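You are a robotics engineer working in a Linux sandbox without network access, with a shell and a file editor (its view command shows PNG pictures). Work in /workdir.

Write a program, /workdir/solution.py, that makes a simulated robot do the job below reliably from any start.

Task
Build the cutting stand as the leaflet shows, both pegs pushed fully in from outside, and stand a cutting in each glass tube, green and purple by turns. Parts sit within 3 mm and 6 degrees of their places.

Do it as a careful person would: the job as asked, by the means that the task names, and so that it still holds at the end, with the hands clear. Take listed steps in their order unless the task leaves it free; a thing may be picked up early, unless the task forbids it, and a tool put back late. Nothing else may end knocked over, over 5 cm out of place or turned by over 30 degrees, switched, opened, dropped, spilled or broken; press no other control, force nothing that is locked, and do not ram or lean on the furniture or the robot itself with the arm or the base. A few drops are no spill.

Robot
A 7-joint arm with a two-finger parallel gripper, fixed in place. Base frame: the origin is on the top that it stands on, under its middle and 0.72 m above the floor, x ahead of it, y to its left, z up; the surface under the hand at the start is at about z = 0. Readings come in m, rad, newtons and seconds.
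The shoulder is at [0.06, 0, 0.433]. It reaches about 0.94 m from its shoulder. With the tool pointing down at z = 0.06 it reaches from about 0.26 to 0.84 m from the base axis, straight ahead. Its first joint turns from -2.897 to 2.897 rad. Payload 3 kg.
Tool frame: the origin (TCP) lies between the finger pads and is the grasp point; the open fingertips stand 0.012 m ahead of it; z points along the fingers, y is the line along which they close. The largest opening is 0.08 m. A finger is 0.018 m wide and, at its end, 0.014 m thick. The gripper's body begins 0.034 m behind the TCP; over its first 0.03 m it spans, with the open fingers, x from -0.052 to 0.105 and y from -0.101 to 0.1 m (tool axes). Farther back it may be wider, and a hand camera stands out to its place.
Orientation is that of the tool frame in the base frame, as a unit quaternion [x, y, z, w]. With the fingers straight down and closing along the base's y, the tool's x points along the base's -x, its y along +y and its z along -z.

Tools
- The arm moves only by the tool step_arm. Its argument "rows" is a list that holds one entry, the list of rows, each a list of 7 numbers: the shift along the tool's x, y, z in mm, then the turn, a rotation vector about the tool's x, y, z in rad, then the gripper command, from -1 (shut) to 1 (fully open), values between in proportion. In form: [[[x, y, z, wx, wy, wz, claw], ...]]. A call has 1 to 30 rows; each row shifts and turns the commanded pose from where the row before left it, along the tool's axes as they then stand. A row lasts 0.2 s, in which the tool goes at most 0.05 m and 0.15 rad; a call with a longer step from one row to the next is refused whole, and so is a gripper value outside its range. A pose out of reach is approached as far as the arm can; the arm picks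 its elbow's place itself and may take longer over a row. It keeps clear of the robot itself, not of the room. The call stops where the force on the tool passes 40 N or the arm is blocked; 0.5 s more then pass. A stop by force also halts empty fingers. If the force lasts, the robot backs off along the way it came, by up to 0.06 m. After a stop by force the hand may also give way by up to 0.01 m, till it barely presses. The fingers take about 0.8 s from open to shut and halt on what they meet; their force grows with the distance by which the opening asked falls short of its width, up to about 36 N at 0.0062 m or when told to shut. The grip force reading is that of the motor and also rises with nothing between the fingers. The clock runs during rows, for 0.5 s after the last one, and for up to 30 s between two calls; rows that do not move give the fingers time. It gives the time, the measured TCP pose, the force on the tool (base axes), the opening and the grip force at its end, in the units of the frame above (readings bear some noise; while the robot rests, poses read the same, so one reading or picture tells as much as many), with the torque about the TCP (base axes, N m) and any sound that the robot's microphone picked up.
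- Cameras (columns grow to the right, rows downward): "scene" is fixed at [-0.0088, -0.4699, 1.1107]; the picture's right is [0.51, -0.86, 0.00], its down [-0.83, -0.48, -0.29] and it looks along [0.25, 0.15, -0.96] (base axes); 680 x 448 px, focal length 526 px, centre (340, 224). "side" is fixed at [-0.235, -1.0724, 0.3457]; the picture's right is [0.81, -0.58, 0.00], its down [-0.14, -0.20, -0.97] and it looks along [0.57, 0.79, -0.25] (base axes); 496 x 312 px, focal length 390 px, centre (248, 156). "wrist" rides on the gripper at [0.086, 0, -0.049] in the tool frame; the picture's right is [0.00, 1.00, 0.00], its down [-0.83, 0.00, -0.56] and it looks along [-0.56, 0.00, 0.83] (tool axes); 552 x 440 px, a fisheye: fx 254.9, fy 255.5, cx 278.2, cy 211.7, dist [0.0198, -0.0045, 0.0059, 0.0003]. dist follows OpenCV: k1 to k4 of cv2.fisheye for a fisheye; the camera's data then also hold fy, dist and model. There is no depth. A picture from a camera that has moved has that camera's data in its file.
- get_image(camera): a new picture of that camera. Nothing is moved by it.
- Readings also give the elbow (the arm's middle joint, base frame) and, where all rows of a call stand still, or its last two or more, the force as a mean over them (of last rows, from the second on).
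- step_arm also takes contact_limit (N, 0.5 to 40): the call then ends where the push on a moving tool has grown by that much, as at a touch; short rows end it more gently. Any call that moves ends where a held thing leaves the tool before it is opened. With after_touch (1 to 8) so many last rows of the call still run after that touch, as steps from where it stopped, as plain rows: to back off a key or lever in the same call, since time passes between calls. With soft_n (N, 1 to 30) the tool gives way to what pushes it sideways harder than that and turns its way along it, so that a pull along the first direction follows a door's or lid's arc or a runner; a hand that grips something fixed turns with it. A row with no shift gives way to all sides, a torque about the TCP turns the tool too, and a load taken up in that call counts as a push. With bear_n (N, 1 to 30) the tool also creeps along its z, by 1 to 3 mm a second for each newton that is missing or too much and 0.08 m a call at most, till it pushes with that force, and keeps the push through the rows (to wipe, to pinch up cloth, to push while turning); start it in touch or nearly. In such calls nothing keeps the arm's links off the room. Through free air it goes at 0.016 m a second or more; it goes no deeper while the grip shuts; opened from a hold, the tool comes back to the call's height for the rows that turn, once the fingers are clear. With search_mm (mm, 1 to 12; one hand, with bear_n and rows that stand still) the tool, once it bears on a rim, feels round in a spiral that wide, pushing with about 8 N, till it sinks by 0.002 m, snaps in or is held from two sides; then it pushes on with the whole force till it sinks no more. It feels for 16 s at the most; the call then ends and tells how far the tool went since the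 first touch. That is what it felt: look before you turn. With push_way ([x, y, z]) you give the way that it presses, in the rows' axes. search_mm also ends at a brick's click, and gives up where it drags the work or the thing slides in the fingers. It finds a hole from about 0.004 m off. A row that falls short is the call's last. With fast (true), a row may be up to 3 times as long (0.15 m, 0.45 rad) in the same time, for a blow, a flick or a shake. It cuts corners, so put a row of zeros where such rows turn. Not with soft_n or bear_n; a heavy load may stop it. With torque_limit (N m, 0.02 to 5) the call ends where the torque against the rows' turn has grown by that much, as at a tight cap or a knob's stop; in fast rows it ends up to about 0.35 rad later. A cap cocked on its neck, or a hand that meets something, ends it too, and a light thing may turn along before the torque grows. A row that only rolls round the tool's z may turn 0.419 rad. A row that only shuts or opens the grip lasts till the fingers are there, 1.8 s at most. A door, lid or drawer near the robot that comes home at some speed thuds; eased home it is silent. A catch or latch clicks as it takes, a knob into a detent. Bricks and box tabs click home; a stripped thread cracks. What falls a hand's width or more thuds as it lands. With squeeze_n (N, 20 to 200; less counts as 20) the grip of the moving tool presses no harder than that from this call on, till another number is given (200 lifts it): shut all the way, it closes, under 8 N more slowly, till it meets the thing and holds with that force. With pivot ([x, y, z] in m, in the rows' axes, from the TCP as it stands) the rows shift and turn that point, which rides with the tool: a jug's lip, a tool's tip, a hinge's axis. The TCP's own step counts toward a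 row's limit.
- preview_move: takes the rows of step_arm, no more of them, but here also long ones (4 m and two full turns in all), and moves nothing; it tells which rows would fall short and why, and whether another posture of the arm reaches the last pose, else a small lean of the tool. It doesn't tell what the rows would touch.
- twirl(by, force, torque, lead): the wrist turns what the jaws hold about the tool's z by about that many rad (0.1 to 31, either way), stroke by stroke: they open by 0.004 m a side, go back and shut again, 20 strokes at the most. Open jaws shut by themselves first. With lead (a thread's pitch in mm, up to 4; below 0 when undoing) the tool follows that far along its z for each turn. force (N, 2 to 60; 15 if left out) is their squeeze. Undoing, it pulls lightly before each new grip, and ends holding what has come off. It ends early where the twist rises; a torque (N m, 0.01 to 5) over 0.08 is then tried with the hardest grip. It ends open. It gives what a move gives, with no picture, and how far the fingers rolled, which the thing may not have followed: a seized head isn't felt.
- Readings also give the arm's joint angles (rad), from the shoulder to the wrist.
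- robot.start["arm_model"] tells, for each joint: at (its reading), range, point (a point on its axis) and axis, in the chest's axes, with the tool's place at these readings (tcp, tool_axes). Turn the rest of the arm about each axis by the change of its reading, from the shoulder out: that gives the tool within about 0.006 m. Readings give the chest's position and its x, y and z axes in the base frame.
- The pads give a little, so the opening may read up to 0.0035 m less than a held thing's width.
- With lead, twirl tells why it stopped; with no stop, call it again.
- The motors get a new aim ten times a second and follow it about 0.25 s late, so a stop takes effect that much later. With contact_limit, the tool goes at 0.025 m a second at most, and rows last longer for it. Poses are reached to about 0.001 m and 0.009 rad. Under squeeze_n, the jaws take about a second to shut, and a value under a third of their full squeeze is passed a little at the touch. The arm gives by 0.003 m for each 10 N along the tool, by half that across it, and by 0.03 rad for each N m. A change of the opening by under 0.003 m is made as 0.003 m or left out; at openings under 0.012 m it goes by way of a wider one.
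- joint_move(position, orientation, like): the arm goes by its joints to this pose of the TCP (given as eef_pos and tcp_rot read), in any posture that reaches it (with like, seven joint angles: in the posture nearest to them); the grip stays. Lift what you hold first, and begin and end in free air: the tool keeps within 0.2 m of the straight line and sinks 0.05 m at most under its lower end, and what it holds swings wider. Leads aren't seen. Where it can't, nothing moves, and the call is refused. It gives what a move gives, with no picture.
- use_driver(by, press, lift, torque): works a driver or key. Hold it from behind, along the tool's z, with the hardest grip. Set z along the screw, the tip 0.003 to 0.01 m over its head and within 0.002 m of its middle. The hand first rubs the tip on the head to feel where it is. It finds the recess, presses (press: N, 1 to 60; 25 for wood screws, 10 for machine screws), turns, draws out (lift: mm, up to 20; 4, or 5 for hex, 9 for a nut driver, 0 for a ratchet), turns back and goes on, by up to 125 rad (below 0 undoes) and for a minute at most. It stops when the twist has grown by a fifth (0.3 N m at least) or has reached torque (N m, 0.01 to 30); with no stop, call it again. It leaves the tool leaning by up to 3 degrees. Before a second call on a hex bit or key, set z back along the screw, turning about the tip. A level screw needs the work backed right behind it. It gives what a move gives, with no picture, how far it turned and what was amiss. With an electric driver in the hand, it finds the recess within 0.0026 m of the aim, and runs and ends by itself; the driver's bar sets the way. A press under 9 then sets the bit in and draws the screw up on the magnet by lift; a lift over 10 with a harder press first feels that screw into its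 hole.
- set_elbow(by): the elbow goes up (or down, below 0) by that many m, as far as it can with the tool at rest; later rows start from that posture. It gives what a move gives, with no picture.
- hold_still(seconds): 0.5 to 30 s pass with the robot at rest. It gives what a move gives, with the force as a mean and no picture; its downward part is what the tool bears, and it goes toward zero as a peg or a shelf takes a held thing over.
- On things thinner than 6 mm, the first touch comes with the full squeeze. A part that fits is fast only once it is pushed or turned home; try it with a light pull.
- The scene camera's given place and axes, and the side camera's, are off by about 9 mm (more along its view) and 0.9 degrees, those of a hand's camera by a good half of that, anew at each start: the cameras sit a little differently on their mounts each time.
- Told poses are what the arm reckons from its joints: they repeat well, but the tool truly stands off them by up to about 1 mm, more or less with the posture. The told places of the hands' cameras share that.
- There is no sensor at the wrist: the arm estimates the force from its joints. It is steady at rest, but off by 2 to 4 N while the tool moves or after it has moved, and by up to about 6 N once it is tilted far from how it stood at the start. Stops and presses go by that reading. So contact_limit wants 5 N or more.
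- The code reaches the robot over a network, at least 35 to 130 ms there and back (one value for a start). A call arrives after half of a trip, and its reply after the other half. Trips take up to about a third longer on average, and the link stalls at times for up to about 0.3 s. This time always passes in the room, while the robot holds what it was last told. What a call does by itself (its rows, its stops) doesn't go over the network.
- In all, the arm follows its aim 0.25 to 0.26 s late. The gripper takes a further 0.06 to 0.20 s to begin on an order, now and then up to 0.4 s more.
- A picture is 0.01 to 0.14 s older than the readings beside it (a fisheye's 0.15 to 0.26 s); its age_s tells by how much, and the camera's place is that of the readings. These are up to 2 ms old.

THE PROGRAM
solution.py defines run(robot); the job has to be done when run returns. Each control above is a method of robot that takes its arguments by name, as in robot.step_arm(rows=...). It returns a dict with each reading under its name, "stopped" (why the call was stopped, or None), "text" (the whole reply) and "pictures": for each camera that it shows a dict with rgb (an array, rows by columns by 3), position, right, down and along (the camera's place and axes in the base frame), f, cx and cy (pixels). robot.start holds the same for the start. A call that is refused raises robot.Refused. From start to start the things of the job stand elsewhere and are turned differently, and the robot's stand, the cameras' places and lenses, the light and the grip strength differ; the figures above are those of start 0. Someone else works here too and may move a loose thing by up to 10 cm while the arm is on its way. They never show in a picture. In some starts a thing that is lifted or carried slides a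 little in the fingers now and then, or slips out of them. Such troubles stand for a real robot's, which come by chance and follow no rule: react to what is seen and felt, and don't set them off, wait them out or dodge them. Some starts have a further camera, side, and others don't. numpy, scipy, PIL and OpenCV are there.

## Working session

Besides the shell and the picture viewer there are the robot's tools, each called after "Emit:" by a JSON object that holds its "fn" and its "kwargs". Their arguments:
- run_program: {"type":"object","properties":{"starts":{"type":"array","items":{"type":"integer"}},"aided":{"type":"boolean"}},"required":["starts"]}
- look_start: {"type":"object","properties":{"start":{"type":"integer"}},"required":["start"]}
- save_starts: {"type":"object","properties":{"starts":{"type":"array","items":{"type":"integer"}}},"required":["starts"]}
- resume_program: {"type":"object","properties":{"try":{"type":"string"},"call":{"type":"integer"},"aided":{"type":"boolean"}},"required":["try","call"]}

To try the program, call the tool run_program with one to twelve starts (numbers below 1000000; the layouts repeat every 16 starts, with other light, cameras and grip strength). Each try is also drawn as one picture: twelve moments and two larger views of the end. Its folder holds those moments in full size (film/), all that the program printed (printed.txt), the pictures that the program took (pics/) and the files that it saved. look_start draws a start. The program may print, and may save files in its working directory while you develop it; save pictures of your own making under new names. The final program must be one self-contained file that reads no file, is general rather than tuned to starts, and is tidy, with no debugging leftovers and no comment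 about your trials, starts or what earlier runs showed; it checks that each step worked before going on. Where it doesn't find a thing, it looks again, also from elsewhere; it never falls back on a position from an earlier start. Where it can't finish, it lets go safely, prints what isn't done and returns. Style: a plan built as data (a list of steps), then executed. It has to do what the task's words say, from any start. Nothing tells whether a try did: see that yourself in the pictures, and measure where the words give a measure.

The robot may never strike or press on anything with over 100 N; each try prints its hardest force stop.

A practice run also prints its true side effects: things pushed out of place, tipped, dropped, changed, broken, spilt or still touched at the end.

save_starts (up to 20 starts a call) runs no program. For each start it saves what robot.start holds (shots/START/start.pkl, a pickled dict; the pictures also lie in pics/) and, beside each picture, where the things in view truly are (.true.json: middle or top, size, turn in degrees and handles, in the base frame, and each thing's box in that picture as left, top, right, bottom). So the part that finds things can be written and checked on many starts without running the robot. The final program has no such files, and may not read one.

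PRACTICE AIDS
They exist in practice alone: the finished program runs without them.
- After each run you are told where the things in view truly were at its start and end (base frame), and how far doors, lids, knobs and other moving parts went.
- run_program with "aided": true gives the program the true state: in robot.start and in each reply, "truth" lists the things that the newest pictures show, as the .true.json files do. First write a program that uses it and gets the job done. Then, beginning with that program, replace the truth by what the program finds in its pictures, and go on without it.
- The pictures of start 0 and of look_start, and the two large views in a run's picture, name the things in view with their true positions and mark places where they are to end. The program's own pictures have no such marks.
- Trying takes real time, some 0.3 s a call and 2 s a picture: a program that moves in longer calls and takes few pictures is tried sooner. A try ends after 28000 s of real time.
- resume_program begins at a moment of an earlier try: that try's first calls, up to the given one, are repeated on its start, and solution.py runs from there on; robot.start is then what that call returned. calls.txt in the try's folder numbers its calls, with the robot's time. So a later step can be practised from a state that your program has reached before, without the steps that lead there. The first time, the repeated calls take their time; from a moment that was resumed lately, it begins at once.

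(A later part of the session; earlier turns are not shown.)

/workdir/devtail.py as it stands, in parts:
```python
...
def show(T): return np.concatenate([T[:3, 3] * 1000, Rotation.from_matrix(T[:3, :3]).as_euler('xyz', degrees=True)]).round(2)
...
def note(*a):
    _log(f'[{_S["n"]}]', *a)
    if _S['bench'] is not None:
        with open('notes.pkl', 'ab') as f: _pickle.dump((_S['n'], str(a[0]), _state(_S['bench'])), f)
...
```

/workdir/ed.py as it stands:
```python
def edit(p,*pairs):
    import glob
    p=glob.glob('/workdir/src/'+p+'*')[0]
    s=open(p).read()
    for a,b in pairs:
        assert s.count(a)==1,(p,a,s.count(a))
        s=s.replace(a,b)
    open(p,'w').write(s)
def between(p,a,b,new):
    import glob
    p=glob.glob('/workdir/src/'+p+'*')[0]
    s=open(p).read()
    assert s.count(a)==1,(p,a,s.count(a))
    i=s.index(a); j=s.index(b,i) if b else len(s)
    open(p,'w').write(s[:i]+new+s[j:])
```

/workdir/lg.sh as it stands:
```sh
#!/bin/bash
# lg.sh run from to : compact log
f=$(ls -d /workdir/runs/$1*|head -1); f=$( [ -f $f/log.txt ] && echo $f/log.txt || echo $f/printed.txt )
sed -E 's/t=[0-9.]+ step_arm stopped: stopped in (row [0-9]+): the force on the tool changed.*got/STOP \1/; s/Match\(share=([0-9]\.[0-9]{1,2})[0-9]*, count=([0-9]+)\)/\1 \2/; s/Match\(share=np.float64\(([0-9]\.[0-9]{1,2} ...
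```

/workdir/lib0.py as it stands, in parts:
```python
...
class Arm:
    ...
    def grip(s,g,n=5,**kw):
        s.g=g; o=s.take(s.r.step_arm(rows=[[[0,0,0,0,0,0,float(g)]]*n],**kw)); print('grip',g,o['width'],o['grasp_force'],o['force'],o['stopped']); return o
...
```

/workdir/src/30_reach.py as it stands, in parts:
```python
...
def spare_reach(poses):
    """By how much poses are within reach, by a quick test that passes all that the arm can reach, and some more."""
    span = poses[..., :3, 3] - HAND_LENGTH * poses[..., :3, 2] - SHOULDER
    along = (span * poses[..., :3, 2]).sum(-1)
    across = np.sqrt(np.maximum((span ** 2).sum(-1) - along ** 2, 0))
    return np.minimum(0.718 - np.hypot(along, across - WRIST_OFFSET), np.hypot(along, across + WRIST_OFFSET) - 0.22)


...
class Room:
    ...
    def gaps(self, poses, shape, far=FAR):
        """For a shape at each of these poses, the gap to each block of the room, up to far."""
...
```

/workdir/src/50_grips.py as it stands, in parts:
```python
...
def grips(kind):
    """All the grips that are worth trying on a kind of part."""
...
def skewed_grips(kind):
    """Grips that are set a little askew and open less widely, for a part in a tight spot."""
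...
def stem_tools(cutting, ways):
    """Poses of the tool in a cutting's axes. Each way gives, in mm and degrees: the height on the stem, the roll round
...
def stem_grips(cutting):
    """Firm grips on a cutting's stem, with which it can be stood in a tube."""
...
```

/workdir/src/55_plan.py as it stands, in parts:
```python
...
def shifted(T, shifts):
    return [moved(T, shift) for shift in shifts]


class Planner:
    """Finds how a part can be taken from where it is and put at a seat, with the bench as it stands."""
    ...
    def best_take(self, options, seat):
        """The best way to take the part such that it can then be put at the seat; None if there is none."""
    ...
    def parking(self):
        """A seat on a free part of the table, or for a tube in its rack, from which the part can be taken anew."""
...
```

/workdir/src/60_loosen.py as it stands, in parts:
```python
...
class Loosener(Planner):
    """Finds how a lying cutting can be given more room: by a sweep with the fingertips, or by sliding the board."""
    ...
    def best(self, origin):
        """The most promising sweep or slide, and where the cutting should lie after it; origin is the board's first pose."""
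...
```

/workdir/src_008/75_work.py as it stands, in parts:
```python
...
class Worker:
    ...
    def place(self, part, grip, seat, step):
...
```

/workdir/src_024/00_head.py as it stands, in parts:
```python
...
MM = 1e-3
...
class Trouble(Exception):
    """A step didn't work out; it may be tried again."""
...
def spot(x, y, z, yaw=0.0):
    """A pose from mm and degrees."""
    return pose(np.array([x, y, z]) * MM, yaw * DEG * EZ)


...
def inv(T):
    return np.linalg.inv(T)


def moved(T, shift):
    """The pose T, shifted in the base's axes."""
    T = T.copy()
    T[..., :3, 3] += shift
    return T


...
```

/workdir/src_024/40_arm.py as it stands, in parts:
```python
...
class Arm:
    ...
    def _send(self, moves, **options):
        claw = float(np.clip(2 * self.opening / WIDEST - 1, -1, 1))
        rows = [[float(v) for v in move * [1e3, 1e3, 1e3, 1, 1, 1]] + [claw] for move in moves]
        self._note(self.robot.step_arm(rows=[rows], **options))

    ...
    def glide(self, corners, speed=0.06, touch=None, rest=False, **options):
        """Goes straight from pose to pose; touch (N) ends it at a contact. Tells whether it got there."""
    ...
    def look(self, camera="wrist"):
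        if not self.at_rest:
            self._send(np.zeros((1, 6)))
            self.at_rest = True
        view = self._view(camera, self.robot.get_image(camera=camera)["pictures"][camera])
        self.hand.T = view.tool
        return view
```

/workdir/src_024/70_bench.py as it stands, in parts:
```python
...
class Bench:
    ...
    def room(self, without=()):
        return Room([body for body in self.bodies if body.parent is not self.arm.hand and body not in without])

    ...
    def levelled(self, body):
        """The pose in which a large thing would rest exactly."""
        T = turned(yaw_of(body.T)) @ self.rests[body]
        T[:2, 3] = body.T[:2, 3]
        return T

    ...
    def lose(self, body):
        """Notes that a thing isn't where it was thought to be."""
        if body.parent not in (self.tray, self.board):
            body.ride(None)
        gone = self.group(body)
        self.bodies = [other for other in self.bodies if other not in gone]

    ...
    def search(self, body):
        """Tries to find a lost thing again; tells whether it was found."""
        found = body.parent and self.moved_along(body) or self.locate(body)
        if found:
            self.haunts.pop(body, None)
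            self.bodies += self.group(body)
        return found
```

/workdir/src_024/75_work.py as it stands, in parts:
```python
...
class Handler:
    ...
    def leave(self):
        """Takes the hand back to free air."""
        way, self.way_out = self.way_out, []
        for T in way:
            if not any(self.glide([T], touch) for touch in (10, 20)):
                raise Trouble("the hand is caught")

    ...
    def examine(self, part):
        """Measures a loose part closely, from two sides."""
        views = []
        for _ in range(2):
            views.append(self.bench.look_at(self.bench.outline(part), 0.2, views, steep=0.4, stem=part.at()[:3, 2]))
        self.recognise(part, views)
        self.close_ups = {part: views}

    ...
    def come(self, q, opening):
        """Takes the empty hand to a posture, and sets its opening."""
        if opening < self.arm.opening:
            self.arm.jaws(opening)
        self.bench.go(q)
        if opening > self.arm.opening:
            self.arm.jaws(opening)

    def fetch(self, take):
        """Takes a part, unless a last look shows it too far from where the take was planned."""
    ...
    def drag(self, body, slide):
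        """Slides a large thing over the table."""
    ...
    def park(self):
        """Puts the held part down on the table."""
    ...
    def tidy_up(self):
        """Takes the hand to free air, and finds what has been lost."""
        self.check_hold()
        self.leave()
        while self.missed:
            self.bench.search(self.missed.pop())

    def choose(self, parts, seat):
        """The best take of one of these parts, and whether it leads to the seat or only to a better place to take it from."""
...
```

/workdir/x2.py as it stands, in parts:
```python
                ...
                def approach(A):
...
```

```bash
cd /workdir && cat > /tmp/e.py <<'EOF'
from ed import edit,between
edit('50',("spare = np.minimum(0.3 * spare_reach(tools) - MM, (ways[:, 4] + 0.5) * MM)","spare = np.minimum(0.3 * spare_reach(tools) - MM, (ways[:, 4] - 0.7) * MM)"),
("spare[near] = np.minimum(spare[near], gaps.min(1))","spare[near] = np.minimum(spare[near], gaps.min(1) + 0.3 * MM)"),
('''def scant_grips(cutting, room):
    """The grips that find the most room on a cutting in a tight spot; they only serve to move it elsewhere."""''','''def scant_grips(cutting, room, least):
    """The grips on a cutting in a tight spot that find the most room, and this much at least; they serve to move it."""'''),
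('''SCANT_OPENING, 5 - 2 * least / MM)
                  for T, least in zip(stem_tools(cutting, ways[order]), spare[order]) if least > 0]''','''SCANT_OPENING, 12 - 2 * margin / MM)
                  for T, margin in zip(stem_tools(cutting, ways[order]), spare[order]) if margin > max(least, 0)]'''))
edit('60',("[0], (1.2, 3.5), [0]","[0], (1.7, 4), [0]"))
between('75','    def choose(self, parts, seat):',None,'''    def choose(self, parts, seat):
        """The best take of one of these parts, if any, and whether it leads to the seat or only to a better place."""
        for purpose in ("seat", "parking", "rescue"):
            takes = []
            for part in parts:
                planner = Planner(self.bench, part, grazing=purpose == "rescue" and part.kind == "cutting")
                if part.kind != "cutting":
                    options = skewed_grips(part.kind) if purpose == "rescue" else grips(part.kind)
                elif purpose == "rescue":
                    options = scant_grips(part, planner.room, (0.8 + self.snags[part]) * MM)
                else:
                    options = stem_grips(part)
                takes.append(options and planner.best_take(options, seat if purpose == "seat" else planner.parking()))
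            if any(takes):
                return min(filter(None, takes), key=lambda take: take.cost), purpose == "seat"
        return None, False

    def bring(self, name, seat):
        """Gets a part of this name into the hand, and gives the way to put it at the seat."""
        bench = self.bench
        for _ in range(14):
            self.tidy_up()
            if self.part:
                put = self.plan_put(seat) if self.part.name == name else None
                if put:
                    return put
                self.park()
                continue
            loose = [part for part in bench.parts if part.name == name and part not in self.homes]
            known = [part for part in loose if part in bench.bodies]
            if not known and not bench.search(loose[0]):
                raise Trouble(f"the {name} is nowhere to be seen")
            known = known or loose[:1]
            take, direct = self.choose(known, seat)
            part = take.part if take else known[0]
            note("take", name, direct, take and (round(take.cost, 1), show(take.grip.T)))  # dev
            if part.kind == "cutting" and part not in self.close_ups:
                self.examine(part)
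            elif take:
                self.fetch(take)
                if self.part and not direct:
                    self.park()
            elif part.kind == "cutting":
                self.loosen(part)
            else:
                raise Trouble(f"no way to take the {name}")
        raise Trouble(f"the {name} can't be brought to its place")
''')
edit('75',('''        self.close_ups = {}     # the last close pictures of the cutting that is to be taken next
''','''        self.close_ups = {}     # the last close pictures of the cutting that is to be taken next
        self.origins = {}       # where the things that may be slid aside stood at first
        self.snags = collections.Counter()      # how much oftener taking a part has failed than it was given more room
'''),('''    def plan_put(self, seat):''','''    def origin(self, body):
        return self.origins.setdefault(body, self.bench.levelled(body))

    def sweep(self, move):
        """Pushes a cutting aside with the fingertips; if they land on its stem, they roll it along."""
        arm, (above, down, across, up) = self.arm, move.tools
        self.bench.tried.append(down)
        self.come(move.q, 0.0)
        self.way_out = [above]
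        self.glide([above, down @ spot(0, 0, 1.5 * move.rolls)], 7)
        stroke = (across - down)[:3, 3]
        note("sweep", move.rolls, show(inv(down) @ arm.T), arm.force)  # dev
        if move.rolls:
            arm.wipe(stroke)
        else:
            self.glide([moved(arm.aim, stroke)], 8)
        note("swept", show(inv(across) @ arm.T), arm.force)  # dev
        arm.look()  # dev
        self.way_out = [moved(arm.aim, (up - across)[:3, 3])]

    def loosen(self, cutting):
        """Gives a cutting that the hand can't get at more room."""
        board = self.bench.board
        move, T = Loosener(self.bench, cutting).best(self.origin(board))
        self.snags[cutting] = max(self.snags[cutting] - 1, -1)
        if isinstance(move, Slide):
            self.drag(board, move)
        else:
            self.sweep(move)
        cutting.parent, cutting.T, self.close_ups = None, T, {}
        self.lose(cutting, "was moved aside", 40)

    def plan_put(self, seat):'''),
("self.bench.search(self.missed.pop())","self.bench.search(self.missed.pop(0))"),
('''        self.way_out = shifted(tool, take.approach[::-1])
''','''        self.way_out = shifted(tool, take.approach[::-1])
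        self.snags[part] += 1
'''),('''        self.leave()
        self.bench.tried.pop()
''','''        self.leave()
        self.bench.tried.pop()
        self.snags[part] = 0
'''))
edit('80',('''        self.origins = {}       # where the things that may be slid aside stood at first
''',''),('''        if body not in self.origins:
            self.origins[body] = self.bench.levelled(body)
''',''),("self.origins[body], step.place","self.origin(body), step.place"))
edit('40',('''    def jaws(self''','''    def wipe(self, stroke):
        """Goes along a stroke with the fingertips bearing lightly on what is under them."""
        count = int(np.linalg.norm(stroke) / 0.003) + 1
        move = np.append(stroke @ self.T[:3, :3] / count, np.zeros(3))
        self._send([0 * move] * 4 + [move] * count, bear_n=5)
        self.aim = self.T

    def jaws(self'''))
edit('60',('''Sweep = collections.namedtuple("Sweep", "tools q")      # the shut hand's poses: above, down, across and up again
''','''# The shut hand's poses (above, down, across and up again), its posture, and whether it rolls the stem from above.
Sweep = collections.namedtuple("Sweep", "tools q rolls")
'''),("functools.partial(self.sweep, options, stroke)","functools.partial(self.sweep, options, stroke, not clear)"),
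("def sweep(self, options, stroke):","def sweep(self, options, stroke, rolls):"),("return Sweep(tools, q[0])","return Sweep(tools, q[0], rolls)"))
EOF
./py /tmp/e.py; ./lg.sh 024_start7 285 330 | cut -c1-170; echo; ./lg.sh 024_start8 195 260 | cut -c1-170
```

```text
[287] stand 0.84 385 False [370.86 72.03 21.96 -0.09 -0.24 59.1] lean 0.0
[294] stand 0.8 340 False [371.09 71.52 22.65 -0.12 0.15 58.97] lean 0.0
[294] sight peg 0.80 23 [-0.68 0.05 0.01 -0.79 0.4 0.26]
[294] peg out 0.6829926282772986
[294] === step tube 1 in the stand t 466.3 cpu 69
[294] take tube True 1.8 [0. 0. 102. 180. 15. -30.]
[298] recognise tube 0.78 23 [0.37 -0.86 0.06 -0.12 0.13 -0.]
[300] width 0.0245 squeeze 20.4 off [0.21 0.32 0.31 0.05 -0.02 0.15]
!! tube 1 in the stand: no free way for the arm
[302] === step tube 2 in the stand t 487.5 cpu 71
!! tube 2 in the stand: no free way for the arm
[302] === step tube 3 in the stand t 487.5 cpu 71
!! tube 3 in the stand: no free way for the arm
[302] === step tube 4 in the stand t 487.5 cpu 71
!! tube 4 in the stand: no free way for the arm
[302] === step tube 5 in the stand t 487.5 cpu 71
!! tube 5 in the stand: no free way for the arm
[302] === step tube 1 in the stand t 487.5 cpu 71
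!! tube 1 in the stand: no free way for the arm
[302] === step tube 2 in the stand t 487.5 cpu 71
!! tube 2 in the stand: no free way for the arm
[302] === step tube 3 in the stand t 487.5 cpu 71
!! tube 3 in the stand: no free way for the arm
[302] === step tube 4 in the stand t 487.5 cpu 71
!! tube 4 in the stand: no free way for the arm
[302] === step tube 5 in the stand t 487.5 cpu 71
!! tube 5 in the stand: no free way for the arm
!! Traceback (most recent call last):
 File "solution.py", line 2575, in run
 _run(_Rec(robot))
 ~~~~^^^^^^^^^^^^^
 File "solution.py", line 2518, in run
 failed = work_through(stage, builder)
 File "solution.py", line 2502, in work_through
 checkpoint(builder, step) # dev
 ~~~~~~~~~~^^^^^^^^^^^^^^^
 File "solution.py", line 2551, in checkpoint
 if len(_OUT) > _CAP: raise RuntimeError('cap')
 ^^^^^^^^^^^^^^^^^^^^^^^^^
RuntimeError: cap


[196] recognise peg 0.87 38 [-0.71 -0.02 0.21 -0.01 0.03 0.24]
[198] width 0.0134 squeeze 28.9 off [-0.01 -0.01 0.22 -0.05 -0.07 -0.11]
 [202] REFUSED joint_move: it found no way there; nothing moved
 [203] REFUSED joint_move: it found no way there; nothing moved
 [205] REFUSED joint_move: it found no way there; nothing moved
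!! peg fully in its end: no free way for the arm
[205] === step peg fully in its end t 330.2 cpu 57
[209] held 0.64 36 [-0.07 0.47 -1.39 -0.01 -8.89 0.02]
[209] stand 0.79 92 False [263.64 -108.47 21.82 0.02 -0.01 -114.65] lean -0.0
[210] gate 23.999999999999986 tip 0 [0. 0. 0.]
[211] land [-0.77 -0.01]
[212] held 0.86 12 [-0.01 0.48 -1.32 -0.01 -8.89 0.01]
[212] stand 0.68 106 False [263.55 -108.57 21.61 -0. -0.07 -114.67] lean 0.0
[212] before [-0.6 -0.39 0.29]
[214] held 0.23 14 [-0.02 0.5 -1.36 -0.01 -8.89 0.03]
[214] stand 0.72 104 True [260.83 -114.98 21.82 0.08 0.05 -114.69] lean 4.0
[214] inside [-1.29 -0.6 -0.45]
[214] gate 23.999999999999986 tip 0 [0. 0. 0.]
[215] land [0.25 1.48]
[216] land [-1.44 0.71]
[217] land [0.1 -0.71]
[218] held 0.87 12 [0.02 0.41 -1.23 -0.01 -8.89 0.02]
[218] stand 0.69 106 False [260.77 -115.51 21.72 0.03 0.05 -114.66] lean 0.0
[218] before [-0.54 -0. -0.36]
[220] held 0.35 14 [0.01 0.54 -1.31 -0.01 -8.9 0.07]
[220] stand 0.74 101 True [258.73 -120.3 22.67 0.08 0.03 -114.78] lean 2.9
[220] inside [2.01 -0.38 -1.18]
[220] gate 23.999999999999986 tip 0 [0. -0.66 0.61]
[221] land [0.17 -0.07]
[222] held 0.72 12 [0.02 0.42 -1.27 -0.01 -8.88 0.05]
[222] stand 0.57 103 True [258.55 -120.17 23.46 0.04 0.27 -114.92] lean -4.0
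[222] before [6.04 0.09 -1.39]
[223] land [0.22 0.19]
[224] held 0.7 12 [-0.03 0.35 -1.32 -0. -8.89 0.02]
[224] stand 0.62 105 True [258.25 -120.05 25.16 0.05 0.3 -115.07] lean -4.0
[224] before [6.05 0.26 -1.7]
[225] land [-0.34 -1.06]
[226] land [-1.28 -0.25]
[227] land [1.72 0.79]
[228] land [-0.55 -0.41]
[229] held 0.57 13 [-0.01 0.44 -1.33 -0.01 -8.89 0.02]
[229] stand 0.57 106 True [258.47 -120.27 24.46 0.04 0.61 -114.99] lean -4.6
[229] before [6.34 -0.49 -0.14]
[231] held 0.24 14 [0.02 0.45 -1.25 -0. -8.88 0.]
[231] stand 0.53 103 True [258.47 -120.27 24.46 0.04 0.61 -114.99] lean 0.0
[231] inside [11.01 -0.93 0.87]
[231] gate 13.999999999999986 tip 0 [0. -0.66 0.61]
[232] land [0.82 -0.62]
[233] land [-0.48 -0.49]
[234] stand 0.59 108 True [256.73 -122.6 24.64 -0.16 0.48 -115.04] lean -0.6
[234] before [-1.92 -0.03 -0.21]
[236] held 0.16 26 [0.15 0.46 -1.22 -0.01 -8.92 0.02]
[236] stand 0.66 108 True [252.06 -133.52 25.84 0.08 0.87 -114.94] lean 1.7
[236] inside [-2.13 -0.42 -1.21]
[236] gate 13.999999999999986 tip 0 [0. -0.66 0.61]
[237] land [-0.45 -0.25]
[238] stand 0.58 108 False [251.17 -134.43 26.81 0.09 0.36 -115.25] lean -0.0
[238] before [0.96 -0.41 -0.15]
[240] held 0.26 27 [-0.01 0.51 -1.31 -0.01 -8.9 0.05]
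[240] stand 0.64 103 True [245.78 -145.48 27.52 0.06 0.68 -115.12] lean 4.0
[240] inside [-2.75 -0.51 -0.72]
[240] gate 13.999999999999986 tip 0 [0. -1.06 0.97]
[241] land [-0.37 -0.64]
[242] stand 0.52 109 False [245.78 -145.48 27.52 0.06 0.68 -115.12] lean 0.0
[242] before [0.39 -0.16 -0.32]
[244] held 0.28 27 [-0.07 0.55 -1.28 -0.01 -8.87 0.06]
[244] stand 0.57 104 True [239.64 -156.02 28.56 0.01 0.76 -115.2] lean 4.0
[244] inside [-2.95 -0.67 -0.23]
[244] gate 13.999999999999986 tip 0 [0. -0.6 -0.15]
[245] land [0.3 -0.35]
[246] held 0.93 8 [-0.17 0.44 -1.53 -0. -8.88 0.]
[246] stand 0.55 109 False [239.64 -156.02 28.56 0.01 0.76 -115.2] lean 0.0
[246] before [0.11 0.26 -0.03]
[248] held 0.31 27 [-0.07 0.49 -1.43 -0.01 -8.91 0.03]
[248] stand 0.59 103 True [234.71 -166.45 28.21 0.06 0.95 -115.18] lean 4.0
[248] inside [-2.85 -0.46 -0.72]
[248] gate 13.999999999999986 tip 0 [0. -0.09 1.35]
[249] land [0.42 0.44]
[250] stand 0.41 112 False [234.71 -166.45 28.21 0.06 0.95 -115.18] lean 0.0
[250] before [0.97 0.18 0.19]
 [251] STOP row 2 touch F=[0.9, 1.5, -0.3]
[253] held 0.4 15 [-0.06 0.43 -1.38 -0. -8.88 0.]
[253] stand 0.59 112 True [233.32 -168.84 28.57 0.07 1.17 -115.41] lean 1.7
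[253] inside [-2.36 -0.45 0.02]
!! peg fully in its end: the peg doesn't go in
[253] === step peg fully in its end t 385.1 cpu 66
[260] held 0.78 36 [-0.11 0.43 2.39 -0.01 -4.84 -0.03]
```

```bash
cd /workdir && wc -l src/* && cat build.sh && cat src/00_head* src/10_shapes*
```

```text
   100 src/00_head.py
   301 src/10_shapes.py
   302 src/20_vision.py
   160 src/25_plants.py
   282 src/30_reach.py
   117 src/40_arm.py
   135 src/50_grips.py
   199 src/55_plan.py
   128 src/60_loosen.py
   335 src/70_bench.py
   357 src/75_work.py
   229 src/80_job.py
    71 src/90_run.py
  2716 total
#!/bin/bash
cd /workdir
if [ "$1" = final ]; then cat src/*.py | grep -v '# dev$' > solution.py; else cat src/*.py devtail.py > solution.py; fi
[ -n "$2" ] && cat $2 >> solution.py
python -c "import ast;ast.parse(open('solution.py').read())" && wc -l solution.py
"""Builds the cutting stand, fills it with glass tubes and stands a cutting in each tube."""
import collections
import contextlib
import copy
import functools
import heapq
import itertools

import cv2
import numpy as np
from scipy.optimize import least_squares
from scipy.spatial.transform import Rotation

MM = 1e-3
DEG = np.pi / 180
EX, EY, EZ = np.eye(3)


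class Trouble(Exception):
    """A step didn't work out; it may be tried again."""


# ---------------------------------------------------------------- poses (4 x 4, metres)

def unit(v):
    v = np.asarray(v, float)
    return v / np.maximum(np.linalg.norm(v, axis=-1, keepdims=True), 1e-12)


def pose(position=(0, 0, 0), turn=(0, 0, 0)):
    """The pose with this position and this rotation vector; both may be stacks."""
    position, turn = np.broadcast_arrays(np.asarray(position, float), np.asarray(turn, float))
    T = np.zeros(position.shape[:-1] + (4, 4))
    T[..., :3, :3] = Rotation.from_rotvec(turn.reshape(-1, 3).copy()).as_matrix().reshape(turn.shape + (3,))
    T[..., :3, 3] = position
    T[..., 3, 3] = 1
    return T


def turned(yaw):
    return pose(turn=np.multiply.outer(yaw, EZ))


def spot(x, y, z, yaw=0.0):
    """A pose from mm and degrees."""
    return pose(np.array([x, y, z]) * MM, yaw * DEG * EZ)


def frame(position, z, x):
    """The pose whose z axis is z and whose x axis is as near to x as can be."""
    z = unit(z)
    x = unit(x - z * np.dot(x, z))
    T = np.eye(4)
    T[:3] = np.column_stack([x, np.cross(z, x), z, position])
    return T


def inv(T):
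    return np.linalg.inv(T)


def moved(T, shift):
    """The pose T, shifted in the base's axes."""
    T = T.copy()
    T[..., :3, 3] += shift
    return T


def carry(T, points):
    return np.asarray(points) @ T[:3, :3].T + T[:3, 3]


def twist(T):
    """Shift and rotation vector of a pose, as six numbers."""
    return np.concatenate([T[:3, 3], Rotation.from_matrix(T[:3, :3]).as_rotvec()])


def gap(A, B):
    """Distance and angle between two poses."""
    d = twist(inv(A) @ B)
    return np.linalg.norm(d[:3]), np.linalg.norm(d[3:])


def blend(A, B, share):
    d = twist(inv(A) @ B)
    return A @ pose(np.multiply.outer(share, d[:3]), np.multiply.outer(share, d[3:]))


def heading(angle):
    return np.array([np.cos(angle), np.sin(angle), 0.0])


def yaw_of(T):
    return np.arctan2(T[1, 0], T[0, 0])


def steps(reach, step):
    """Offsets from -reach to reach, the small ones first."""
    count = int(round(reach / step))
    return np.array(sorted(np.arange(-count, count + 1) * step, key=abs))


# ---------------------------------------------------------------- shapes of the things

class Shape:
    """Solid blocks, and the edges that show in a picture. Sizes are given in mm."""

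    SAMPLES = np.linspace(-0.4, 0.4, 5)

    def __init__(self, piece=7.0, opaque=True):
        self.piece, self.opaque = piece, opaque
        self.points = np.zeros((0, 5, 3))
        self.outward = np.zeros((0, 3))
        self.blocks, self.bores, self.rods, self.feet = [], [], [], []

    def _add(self, points, outward):
        self.points = np.concatenate([self.points, points * MM])
        self.outward = np.concatenate([self.outward, np.broadcast_to(unit(outward), (len(points), 3))])

    def _shares(self, length, least=1):
        count = max(least, int(round(length / self.piece)))
        return (np.arange(count)[:, None] + 0.5 + self.SAMPLES) / count

    def line(self, a, b, outward):
        a, b = np.array(a, float), np.array(b, float)
        trim = unit(b - a) * min(1.0, 0.1 * np.linalg.norm(b - a))
        a, b = a + trim, b - trim
        self._add(a + self._shares(np.linalg.norm(b - a))[..., None] * (b - a), outward)
        return self

    def ring(self, centre, radius, radial, axial, axis=2):
        """A circle round an axis; its edge faces outward by these shares of the radius and of the axis."""
        angle = 2 * np.pi * self._shares(2 * np.pi * radius, 12)
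        spoke = np.roll(np.stack([0 * angle, np.cos(angle), np.sin(angle)], -1), axis, -1)
        self._add(np.array(centre) + radius * spoke, radial * spoke[:, 2] + axial * np.eye(3)[axis])
        return self

    def oblong(self, centre, half, axis, radial, axial):
        """A rectangle square to an axis."""
        axes = np.eye(3)
        for i, j in itertools.permutations([k for k in range(3) if k != axis]):
            for side in (-1, 1):
                middle = np.array(centre) + side * half[i] * axes[i]
                self.line(middle - half[j] * axes[j], middle + half[j] * axes[j],
                          radial * side * axes[i] + axial * axes[axis])
        return self

    def solid(self, low, high):
        low, high = np.array(low) * MM, np.array(high) * MM
        self.blocks.append(np.concatenate([(low + high) / 2, (high - low) / 2]))
        return self

    def box(self, low, high, foot=True):
        """A block with its edges; foot tells whether the lower ones are among them."""
        low, high = np.array(low, float), np.array(high, float)
        centre, half = (low + high) / 2, (high - low) / 2
        for side in (1, -1) if foot else (1,):
            self.oblong(centre + side * half[2] * EZ, half, 2, 1, side)
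        for sx, sy in itertools.product((-1, 1), repeat=2):
            corner = centre + half * [sx, sy, 0]
            self.line(corner - half[2] * EZ, corner + half[2] * EZ, [sx, sy, 0])
        return self.solid(low, high)

    def bore(self, centre, half, axis, is_round, sides=(-1, 1)):
        """A hole in the last block."""
        centre = np.array(centre, float)
        for side in sides:
            mouth = centre + side * half[axis] * np.eye(3)[axis]
            if is_round:
                self.ring(mouth, half[0], -1, side)
            else:
                self.oblong(mouth, half, axis, -1, side)
        self.bores.append((len(self.blocks) - 1, centre * MM, np.array(half) * MM, is_round))
        return self

    def rod(self, a, b, radius, facing=(0, 0, 0)):
        """A cylinder, or the quarter of one that faces this way, of which the outlines show."""
        a, b = np.array(a, float), np.array(b, float)
        spine = a + self._shares(np.linalg.norm(b - a))[..., None] * (b - a)
        self.rods.append((spine * MM, unit(b - a), radius * MM, unit(facing)))
        return self

    def cushion(self, centre, half, fillet):
        """A block with rounded edges."""
        centre, core = np.array(centre), np.array(half) - fillet
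        for axis, *sides in itertools.product(range(3), (-1, 1), (-1, 1)):
            facing, along = np.roll([0, *sides], axis), np.eye(3)[axis]
            self.rod(centre + core * (facing - along), centre + core * (facing + along), fillet, facing)
        return self.solid(centre - core - 0.7 * fillet, centre + core + 0.7 * fillet)

    def foot(self, radius, fillet):
        """The rounded lower end of a cylinder that stands on the origin."""
        self.feet.append((np.pi * self._shares(np.pi * radius, 8)[..., None], radius * MM, fillet * MM))
        return self

    def radius(self):
        return max(np.linalg.norm(np.abs(block[:3]) + block[3:]) for block in self.blocks)

    def edges(self, eye):
        """Pieces of edge, five points each, and their outward directions, for an eye at this place."""
        points, outward = [self.points], [self.outward]
        for spine, axis, radius, facing in self.rods:
            away = eye - spine[0, 0]
            away = away - axis * (away @ axis)
            share = min(radius / np.linalg.norm(away), 0.99)
            for side in (-1, 1):
                normal = share * unit(away) + side * np.sqrt(1 - share ** 2) * np.cross(axis, unit(away))
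                if (normal - 0.68 * facing) @ facing >= 0:
                    points.append(spine + radius * normal)
                    outward.append(np.tile(normal, (len(spine), 1)))
        for angle, radius, fillet in self.feet:
            side = unit(np.cross(eye, EZ))
            normal = np.cos(angle) * side + np.sin(angle) * np.cross(unit(eye), side)
            points.append((radius - fillet) * unit(normal * [1, 1, 0]) + fillet * (normal + EZ))
            outward.append(normal[:, 2])
        return np.concatenate(points), np.concatenate(outward)

    def hides(self, eye, points):
        """Which points lie behind the blocks for an eye at this place."""
        hidden = np.zeros(len(points), bool)
        ray = points - eye
        ray[np.abs(ray) < 1e-9] = 1e-9
        for index, block in enumerate(self.blocks):
            a, b = (block[:3] - block[3:] - eye) / ray, (block[:3] + block[3:] - eye) / ray
            near, far = np.minimum(a, b).max(1).clip(0), np.maximum(a, b).min(1).clip(None, 1)
            hit = near < far
            if not hit.any():
                continue
            passage = eye + np.stack([near, far])[..., None] * ray
            for owner, centre, half, is_round in self.bores:
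                if owner == index:
                    off = np.abs(passage - centre) / (half + 1e-5)
                    inside = off.max(-1) < 1
                    if is_round:
                        inside &= np.hypot(off[..., 0], off[..., 1]) < 1
                    hit &= ~inside.all(0)
            hidden |= hit
        return hidden


HOLES = np.arange(-2, 3) * 40.0     # mm along the stand
RACK_HOLES = np.arange(-2, 3) * 50.0
END_AT = 118.0
BASE_TOP, CUP_DEPTH = 22.0, 4.0
TENON, LOW_SEAT, TOP_SEAT, END_TOP, PEG_HEIGHT = 18.0, 24.0, 66.0, 101.0, 84.3
RAIL_THICK = 10.0
TUBE_LENGTH, TUBE_RADIUS = 115.0, 12.4
STEM_LENGTH, STEM_RADIUS, LEAF_AT = 157.0, 2.5, 130.0
SHEET = 8.0                         # the tray and the board are this thick


def base_shape():
    """Origin in the middle of the top, x along it."""
    s = Shape().box([-138, -42, -BASE_TOP], [138, 42, 0], foot=False)
    for x in (-END_AT, END_AT):
        s.bore([x, 0, -10], [6.3, 15.5, 10], 2, False, sides=(1,))
    for x in HOLES:
        s.bore([x, 0, -CUP_DEPTH / 2], [13.5, 13.5, CUP_DEPTH / 2], 2, True, sides=(1,))
    return s


def rail_shape(slot):
    """Origin in the middle of the rail, x along it."""
    half = RAIL_THICK / 2
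    s = Shape().box([-138, -28, -half], [138, 28, half])
    for x in (-END_AT, END_AT):
        s.bore([x, 0, 0], [6.3, slot / 2, half], 2, False)
    for x in HOLES:
        s.bore([x, 0, 0], [13, 13, half], 2, True)
    return s


def end_shape():
    """Origin between the shoulders that rest on the base, x through the thickness, z up."""
    s, half = Shape(5.0), 5.9
    profile = [(0, -TENON), (15, -TENON), (15, 0), (26, 0), (26, LOW_SEAT), (20, LOW_SEAT), (20, TOP_SEAT),
               (14, TOP_SEAT), (14, END_TOP - 2.5), (11.6, END_TOP), (0, END_TOP)]
    for side in (-1, 1):
        corners = np.array([(0, side * y, z) for y, z in profile])
        normals = side * np.cross(unit(np.diff(corners, axis=0)), EX)
        for a, b, normal in zip(corners, corners[1:], normals):
            for face in (-1, 1):
                s.line(a + half * face * EX, b + half * face * EX, normal + face * EX)
        for corner, before, after in zip(corners[1:], normals, normals[1:]):
            s.line(corner - half * EX, corner + half * EX, before + after)
    for width, low, high in ((15, -TENON, 0), (26, 0, LOW_SEAT), (20, LOW_SEAT, TOP_SEAT),
                             (11.6, END_TOP - 2.5, END_TOP), (14, TOP_SEAT, END_TOP - 2.5)):
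        s.solid([-half, -width, low], [half, width, high])
    return s.bore([0, 0, PEG_HEIGHT], [half, 4.5, 4.4], 0, False)


def peg_shape():
    """Origin where the shaft leaves the head, x along the shaft."""
    s = Shape(4.0).cushion([-8, 0, 0], [8, 7, 7], 2).rod([1, 0, 0], [20.5, 0, 0], 4.1)
    s.ring([20.5, 0, 0], 4.1, 1, 0, axis=0).ring([24, 0, 0], 2.8, 0.3, 1, axis=0)
    return s.solid([0, -2.8, -2.8], [23.7, 2.8, 2.8])


def tube_shape():
    """Origin in the middle of the bottom, z up."""
    s = Shape(opaque=False).rod([0, 0, 10], [0, 0, TUBE_LENGTH - 5], TUBE_RADIUS).foot(TUBE_RADIUS, 10)
    s.ring([0, 0, TUBE_LENGTH], 13.5, 1, 1).ring([0, 0, TUBE_LENGTH], 12, -1, 1)
    return s.solid([-TUBE_RADIUS, -TUBE_RADIUS, 0], [TUBE_RADIUS, TUBE_RADIUS, TUBE_LENGTH])


def cutting_shape():
    """Origin at the cut end, z along the stem, y along the wide pair of leaves."""
    s = Shape(opaque=False).solid([-STEM_RADIUS, -STEM_RADIUS, 0], [STEM_RADIUS, STEM_RADIUS, LEAF_AT])
    s.solid([-10, -22, LEAF_AT], [10, 22, LEAF_AT + 12]).solid([-4, -34, LEAF_AT + 5], [4, 34, LEAF_AT + 12])
    return s.solid([-16, -10, LEAF_AT + 13], [16, 10, STEM_LENGTH])


def sheet_shape(half, low, high):
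    """A flat sheet with rounded corners."""
    s = Shape(10.0).solid([-half, low, 0], [half, high, SHEET])
    for y, side in ((low, -1), (high, 1)):
        s.line([15 - half, y, SHEET], [half - 15, y, SHEET], [0, side, 1])
        s.line([side * half, low + 15, SHEET], [side * half, high - 15, SHEET], [side, 0, 1])
    return s


def board_shape():
    """Origin on the table under the middle of the tubes' rack, x along it, y towards the cuttings' rack."""
    s = sheet_shape(130, -75, 205).box([-122, 100, SHEET], [122, 130, 58]).box([-122, -20, SHEET], [122, 20, 48])
    for x in RACK_HOLES:
        s.bore([x, 0, 28], [13.4, 13.4, 20], 2, True, sides=(1,))
    return s


def tray_shape():
    """Origin on the table under the lower rail's place, x along the rails, y away from the ends' holder."""
    s = sheet_shape(140, -134.5, 125.5).box([-30, -110, SHEET], [120, -70.5, 26])
    for x in (-62, 62):
        s.solid([x - 4, -35, SHEET], [x + 4, 122, 14.5])
    return s.solid([-127, -81, SHEET], [-55, -73, 10.5])


LEAFLET_LEAN = pose([0, 0, 0.003], -30 * DEG * EX)


def leaflet_shape():
    """Origin in the middle of the lower edge, z up the page, y behind it, where its prop and foot are."""
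    s = Shape(14.0).solid([-210, 0, 0], [210, 170, 297]).oblong([0, 0, 148.5], [210, 0, 148.5], 1, 1, -1)
    s.oblong([101.5, 0, 46], [91, 0, 28], 1, 0, -1)
    for height in (96, 183, 269):
        s.line([-200, 0, height], [200, 0, height], -EY)
    return s


def counter_shape():
    """The kitchen counter with what stands on it, in the board's axes."""
    return Shape(opaque=False).solid([-345, 424, 0], [900, 1200, 185]).solid([-345, 680, 0], [900, 1200, 450])


def mounting_shape():
    """The robot's plate with the pedestal and the pole, and the arm's foot, in the base frame."""
    s = Shape().solid([-198, -131, 68], [147, 217, 100]).solid([-195, 138, 100], [-131, 202, 1200])
    for x, y in ((110, 45), (85, 85), (45, 110)):
        s.solid([-x, -y, 0], [x, y, 68])
    return s.solid([-102, -96, 100], [90, 96, 190]).solid([-30, -62, 100], [130, 62, 250])


def table_shape():
    return Shape(opaque=False).solid([-2000, -2000, -200], [2000, 2000, 0])


@functools.lru_cache(None)
def hand_shape(opening, camera=True):
    """The fingers, the body with its box, the flange and the camera, in the tool's axes."""
    s, y = Shape(), opening / MM / 2
    for inner, outer, low, high in ((0, 14, -6, 12), (7, 22, -18, -4), (12, 27, -36, -16)):
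        s.solid([-9.5, y + inner, low], [9.5, y + outer, high]).solid([-9.5, -y - outer, low], [9.5, -y - inner, high])
    s.solid([-23, -103, -60], [23, 103, -34]).solid([-32, -105, -125], [32, 105, -60])
    s.solid([-53, -18, -84], [-23, 18, -37]).solid([-75, -75, -152], [45, 45, -108])
    return s.solid([68, -17, -88], [110, 17, -38]).solid([28, -7, -102], [80, 7, -68]) if camera else s


class Body:
    """A thing with its pose T: in the base frame, or in the axes of the body that it rides on."""

    def __init__(self, name, shape, T=None, parent=None, kind=None, colour=None):
        self.name, self.shape, self.kind, self.colour = name, shape, kind or name, colour
        self.T, self.parent = np.eye(4) if T is None else T, parent

    def chain(self):
        """The body itself and all that carry it."""
        return [self] + (self.parent.chain() if self.parent else [])

    def at(self, tool=None):
        """The pose in the base frame; tool, if given, stands for the pose of the hand."""
        if self.name == "hand" and tool is not None:
            return tool
        return self.parent.at(tool) @ self.T if self.parent else self.T

    def ride(self, parent):
        """Stays where it is, but goes with this body from now on."""
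        T = self.at()
        self.parent, self.T = parent, inv(parent.at()) @ T if parent else T

    def put(self, T):
        self.T = inv(self.parent.at()) @ T if self.parent else T
```

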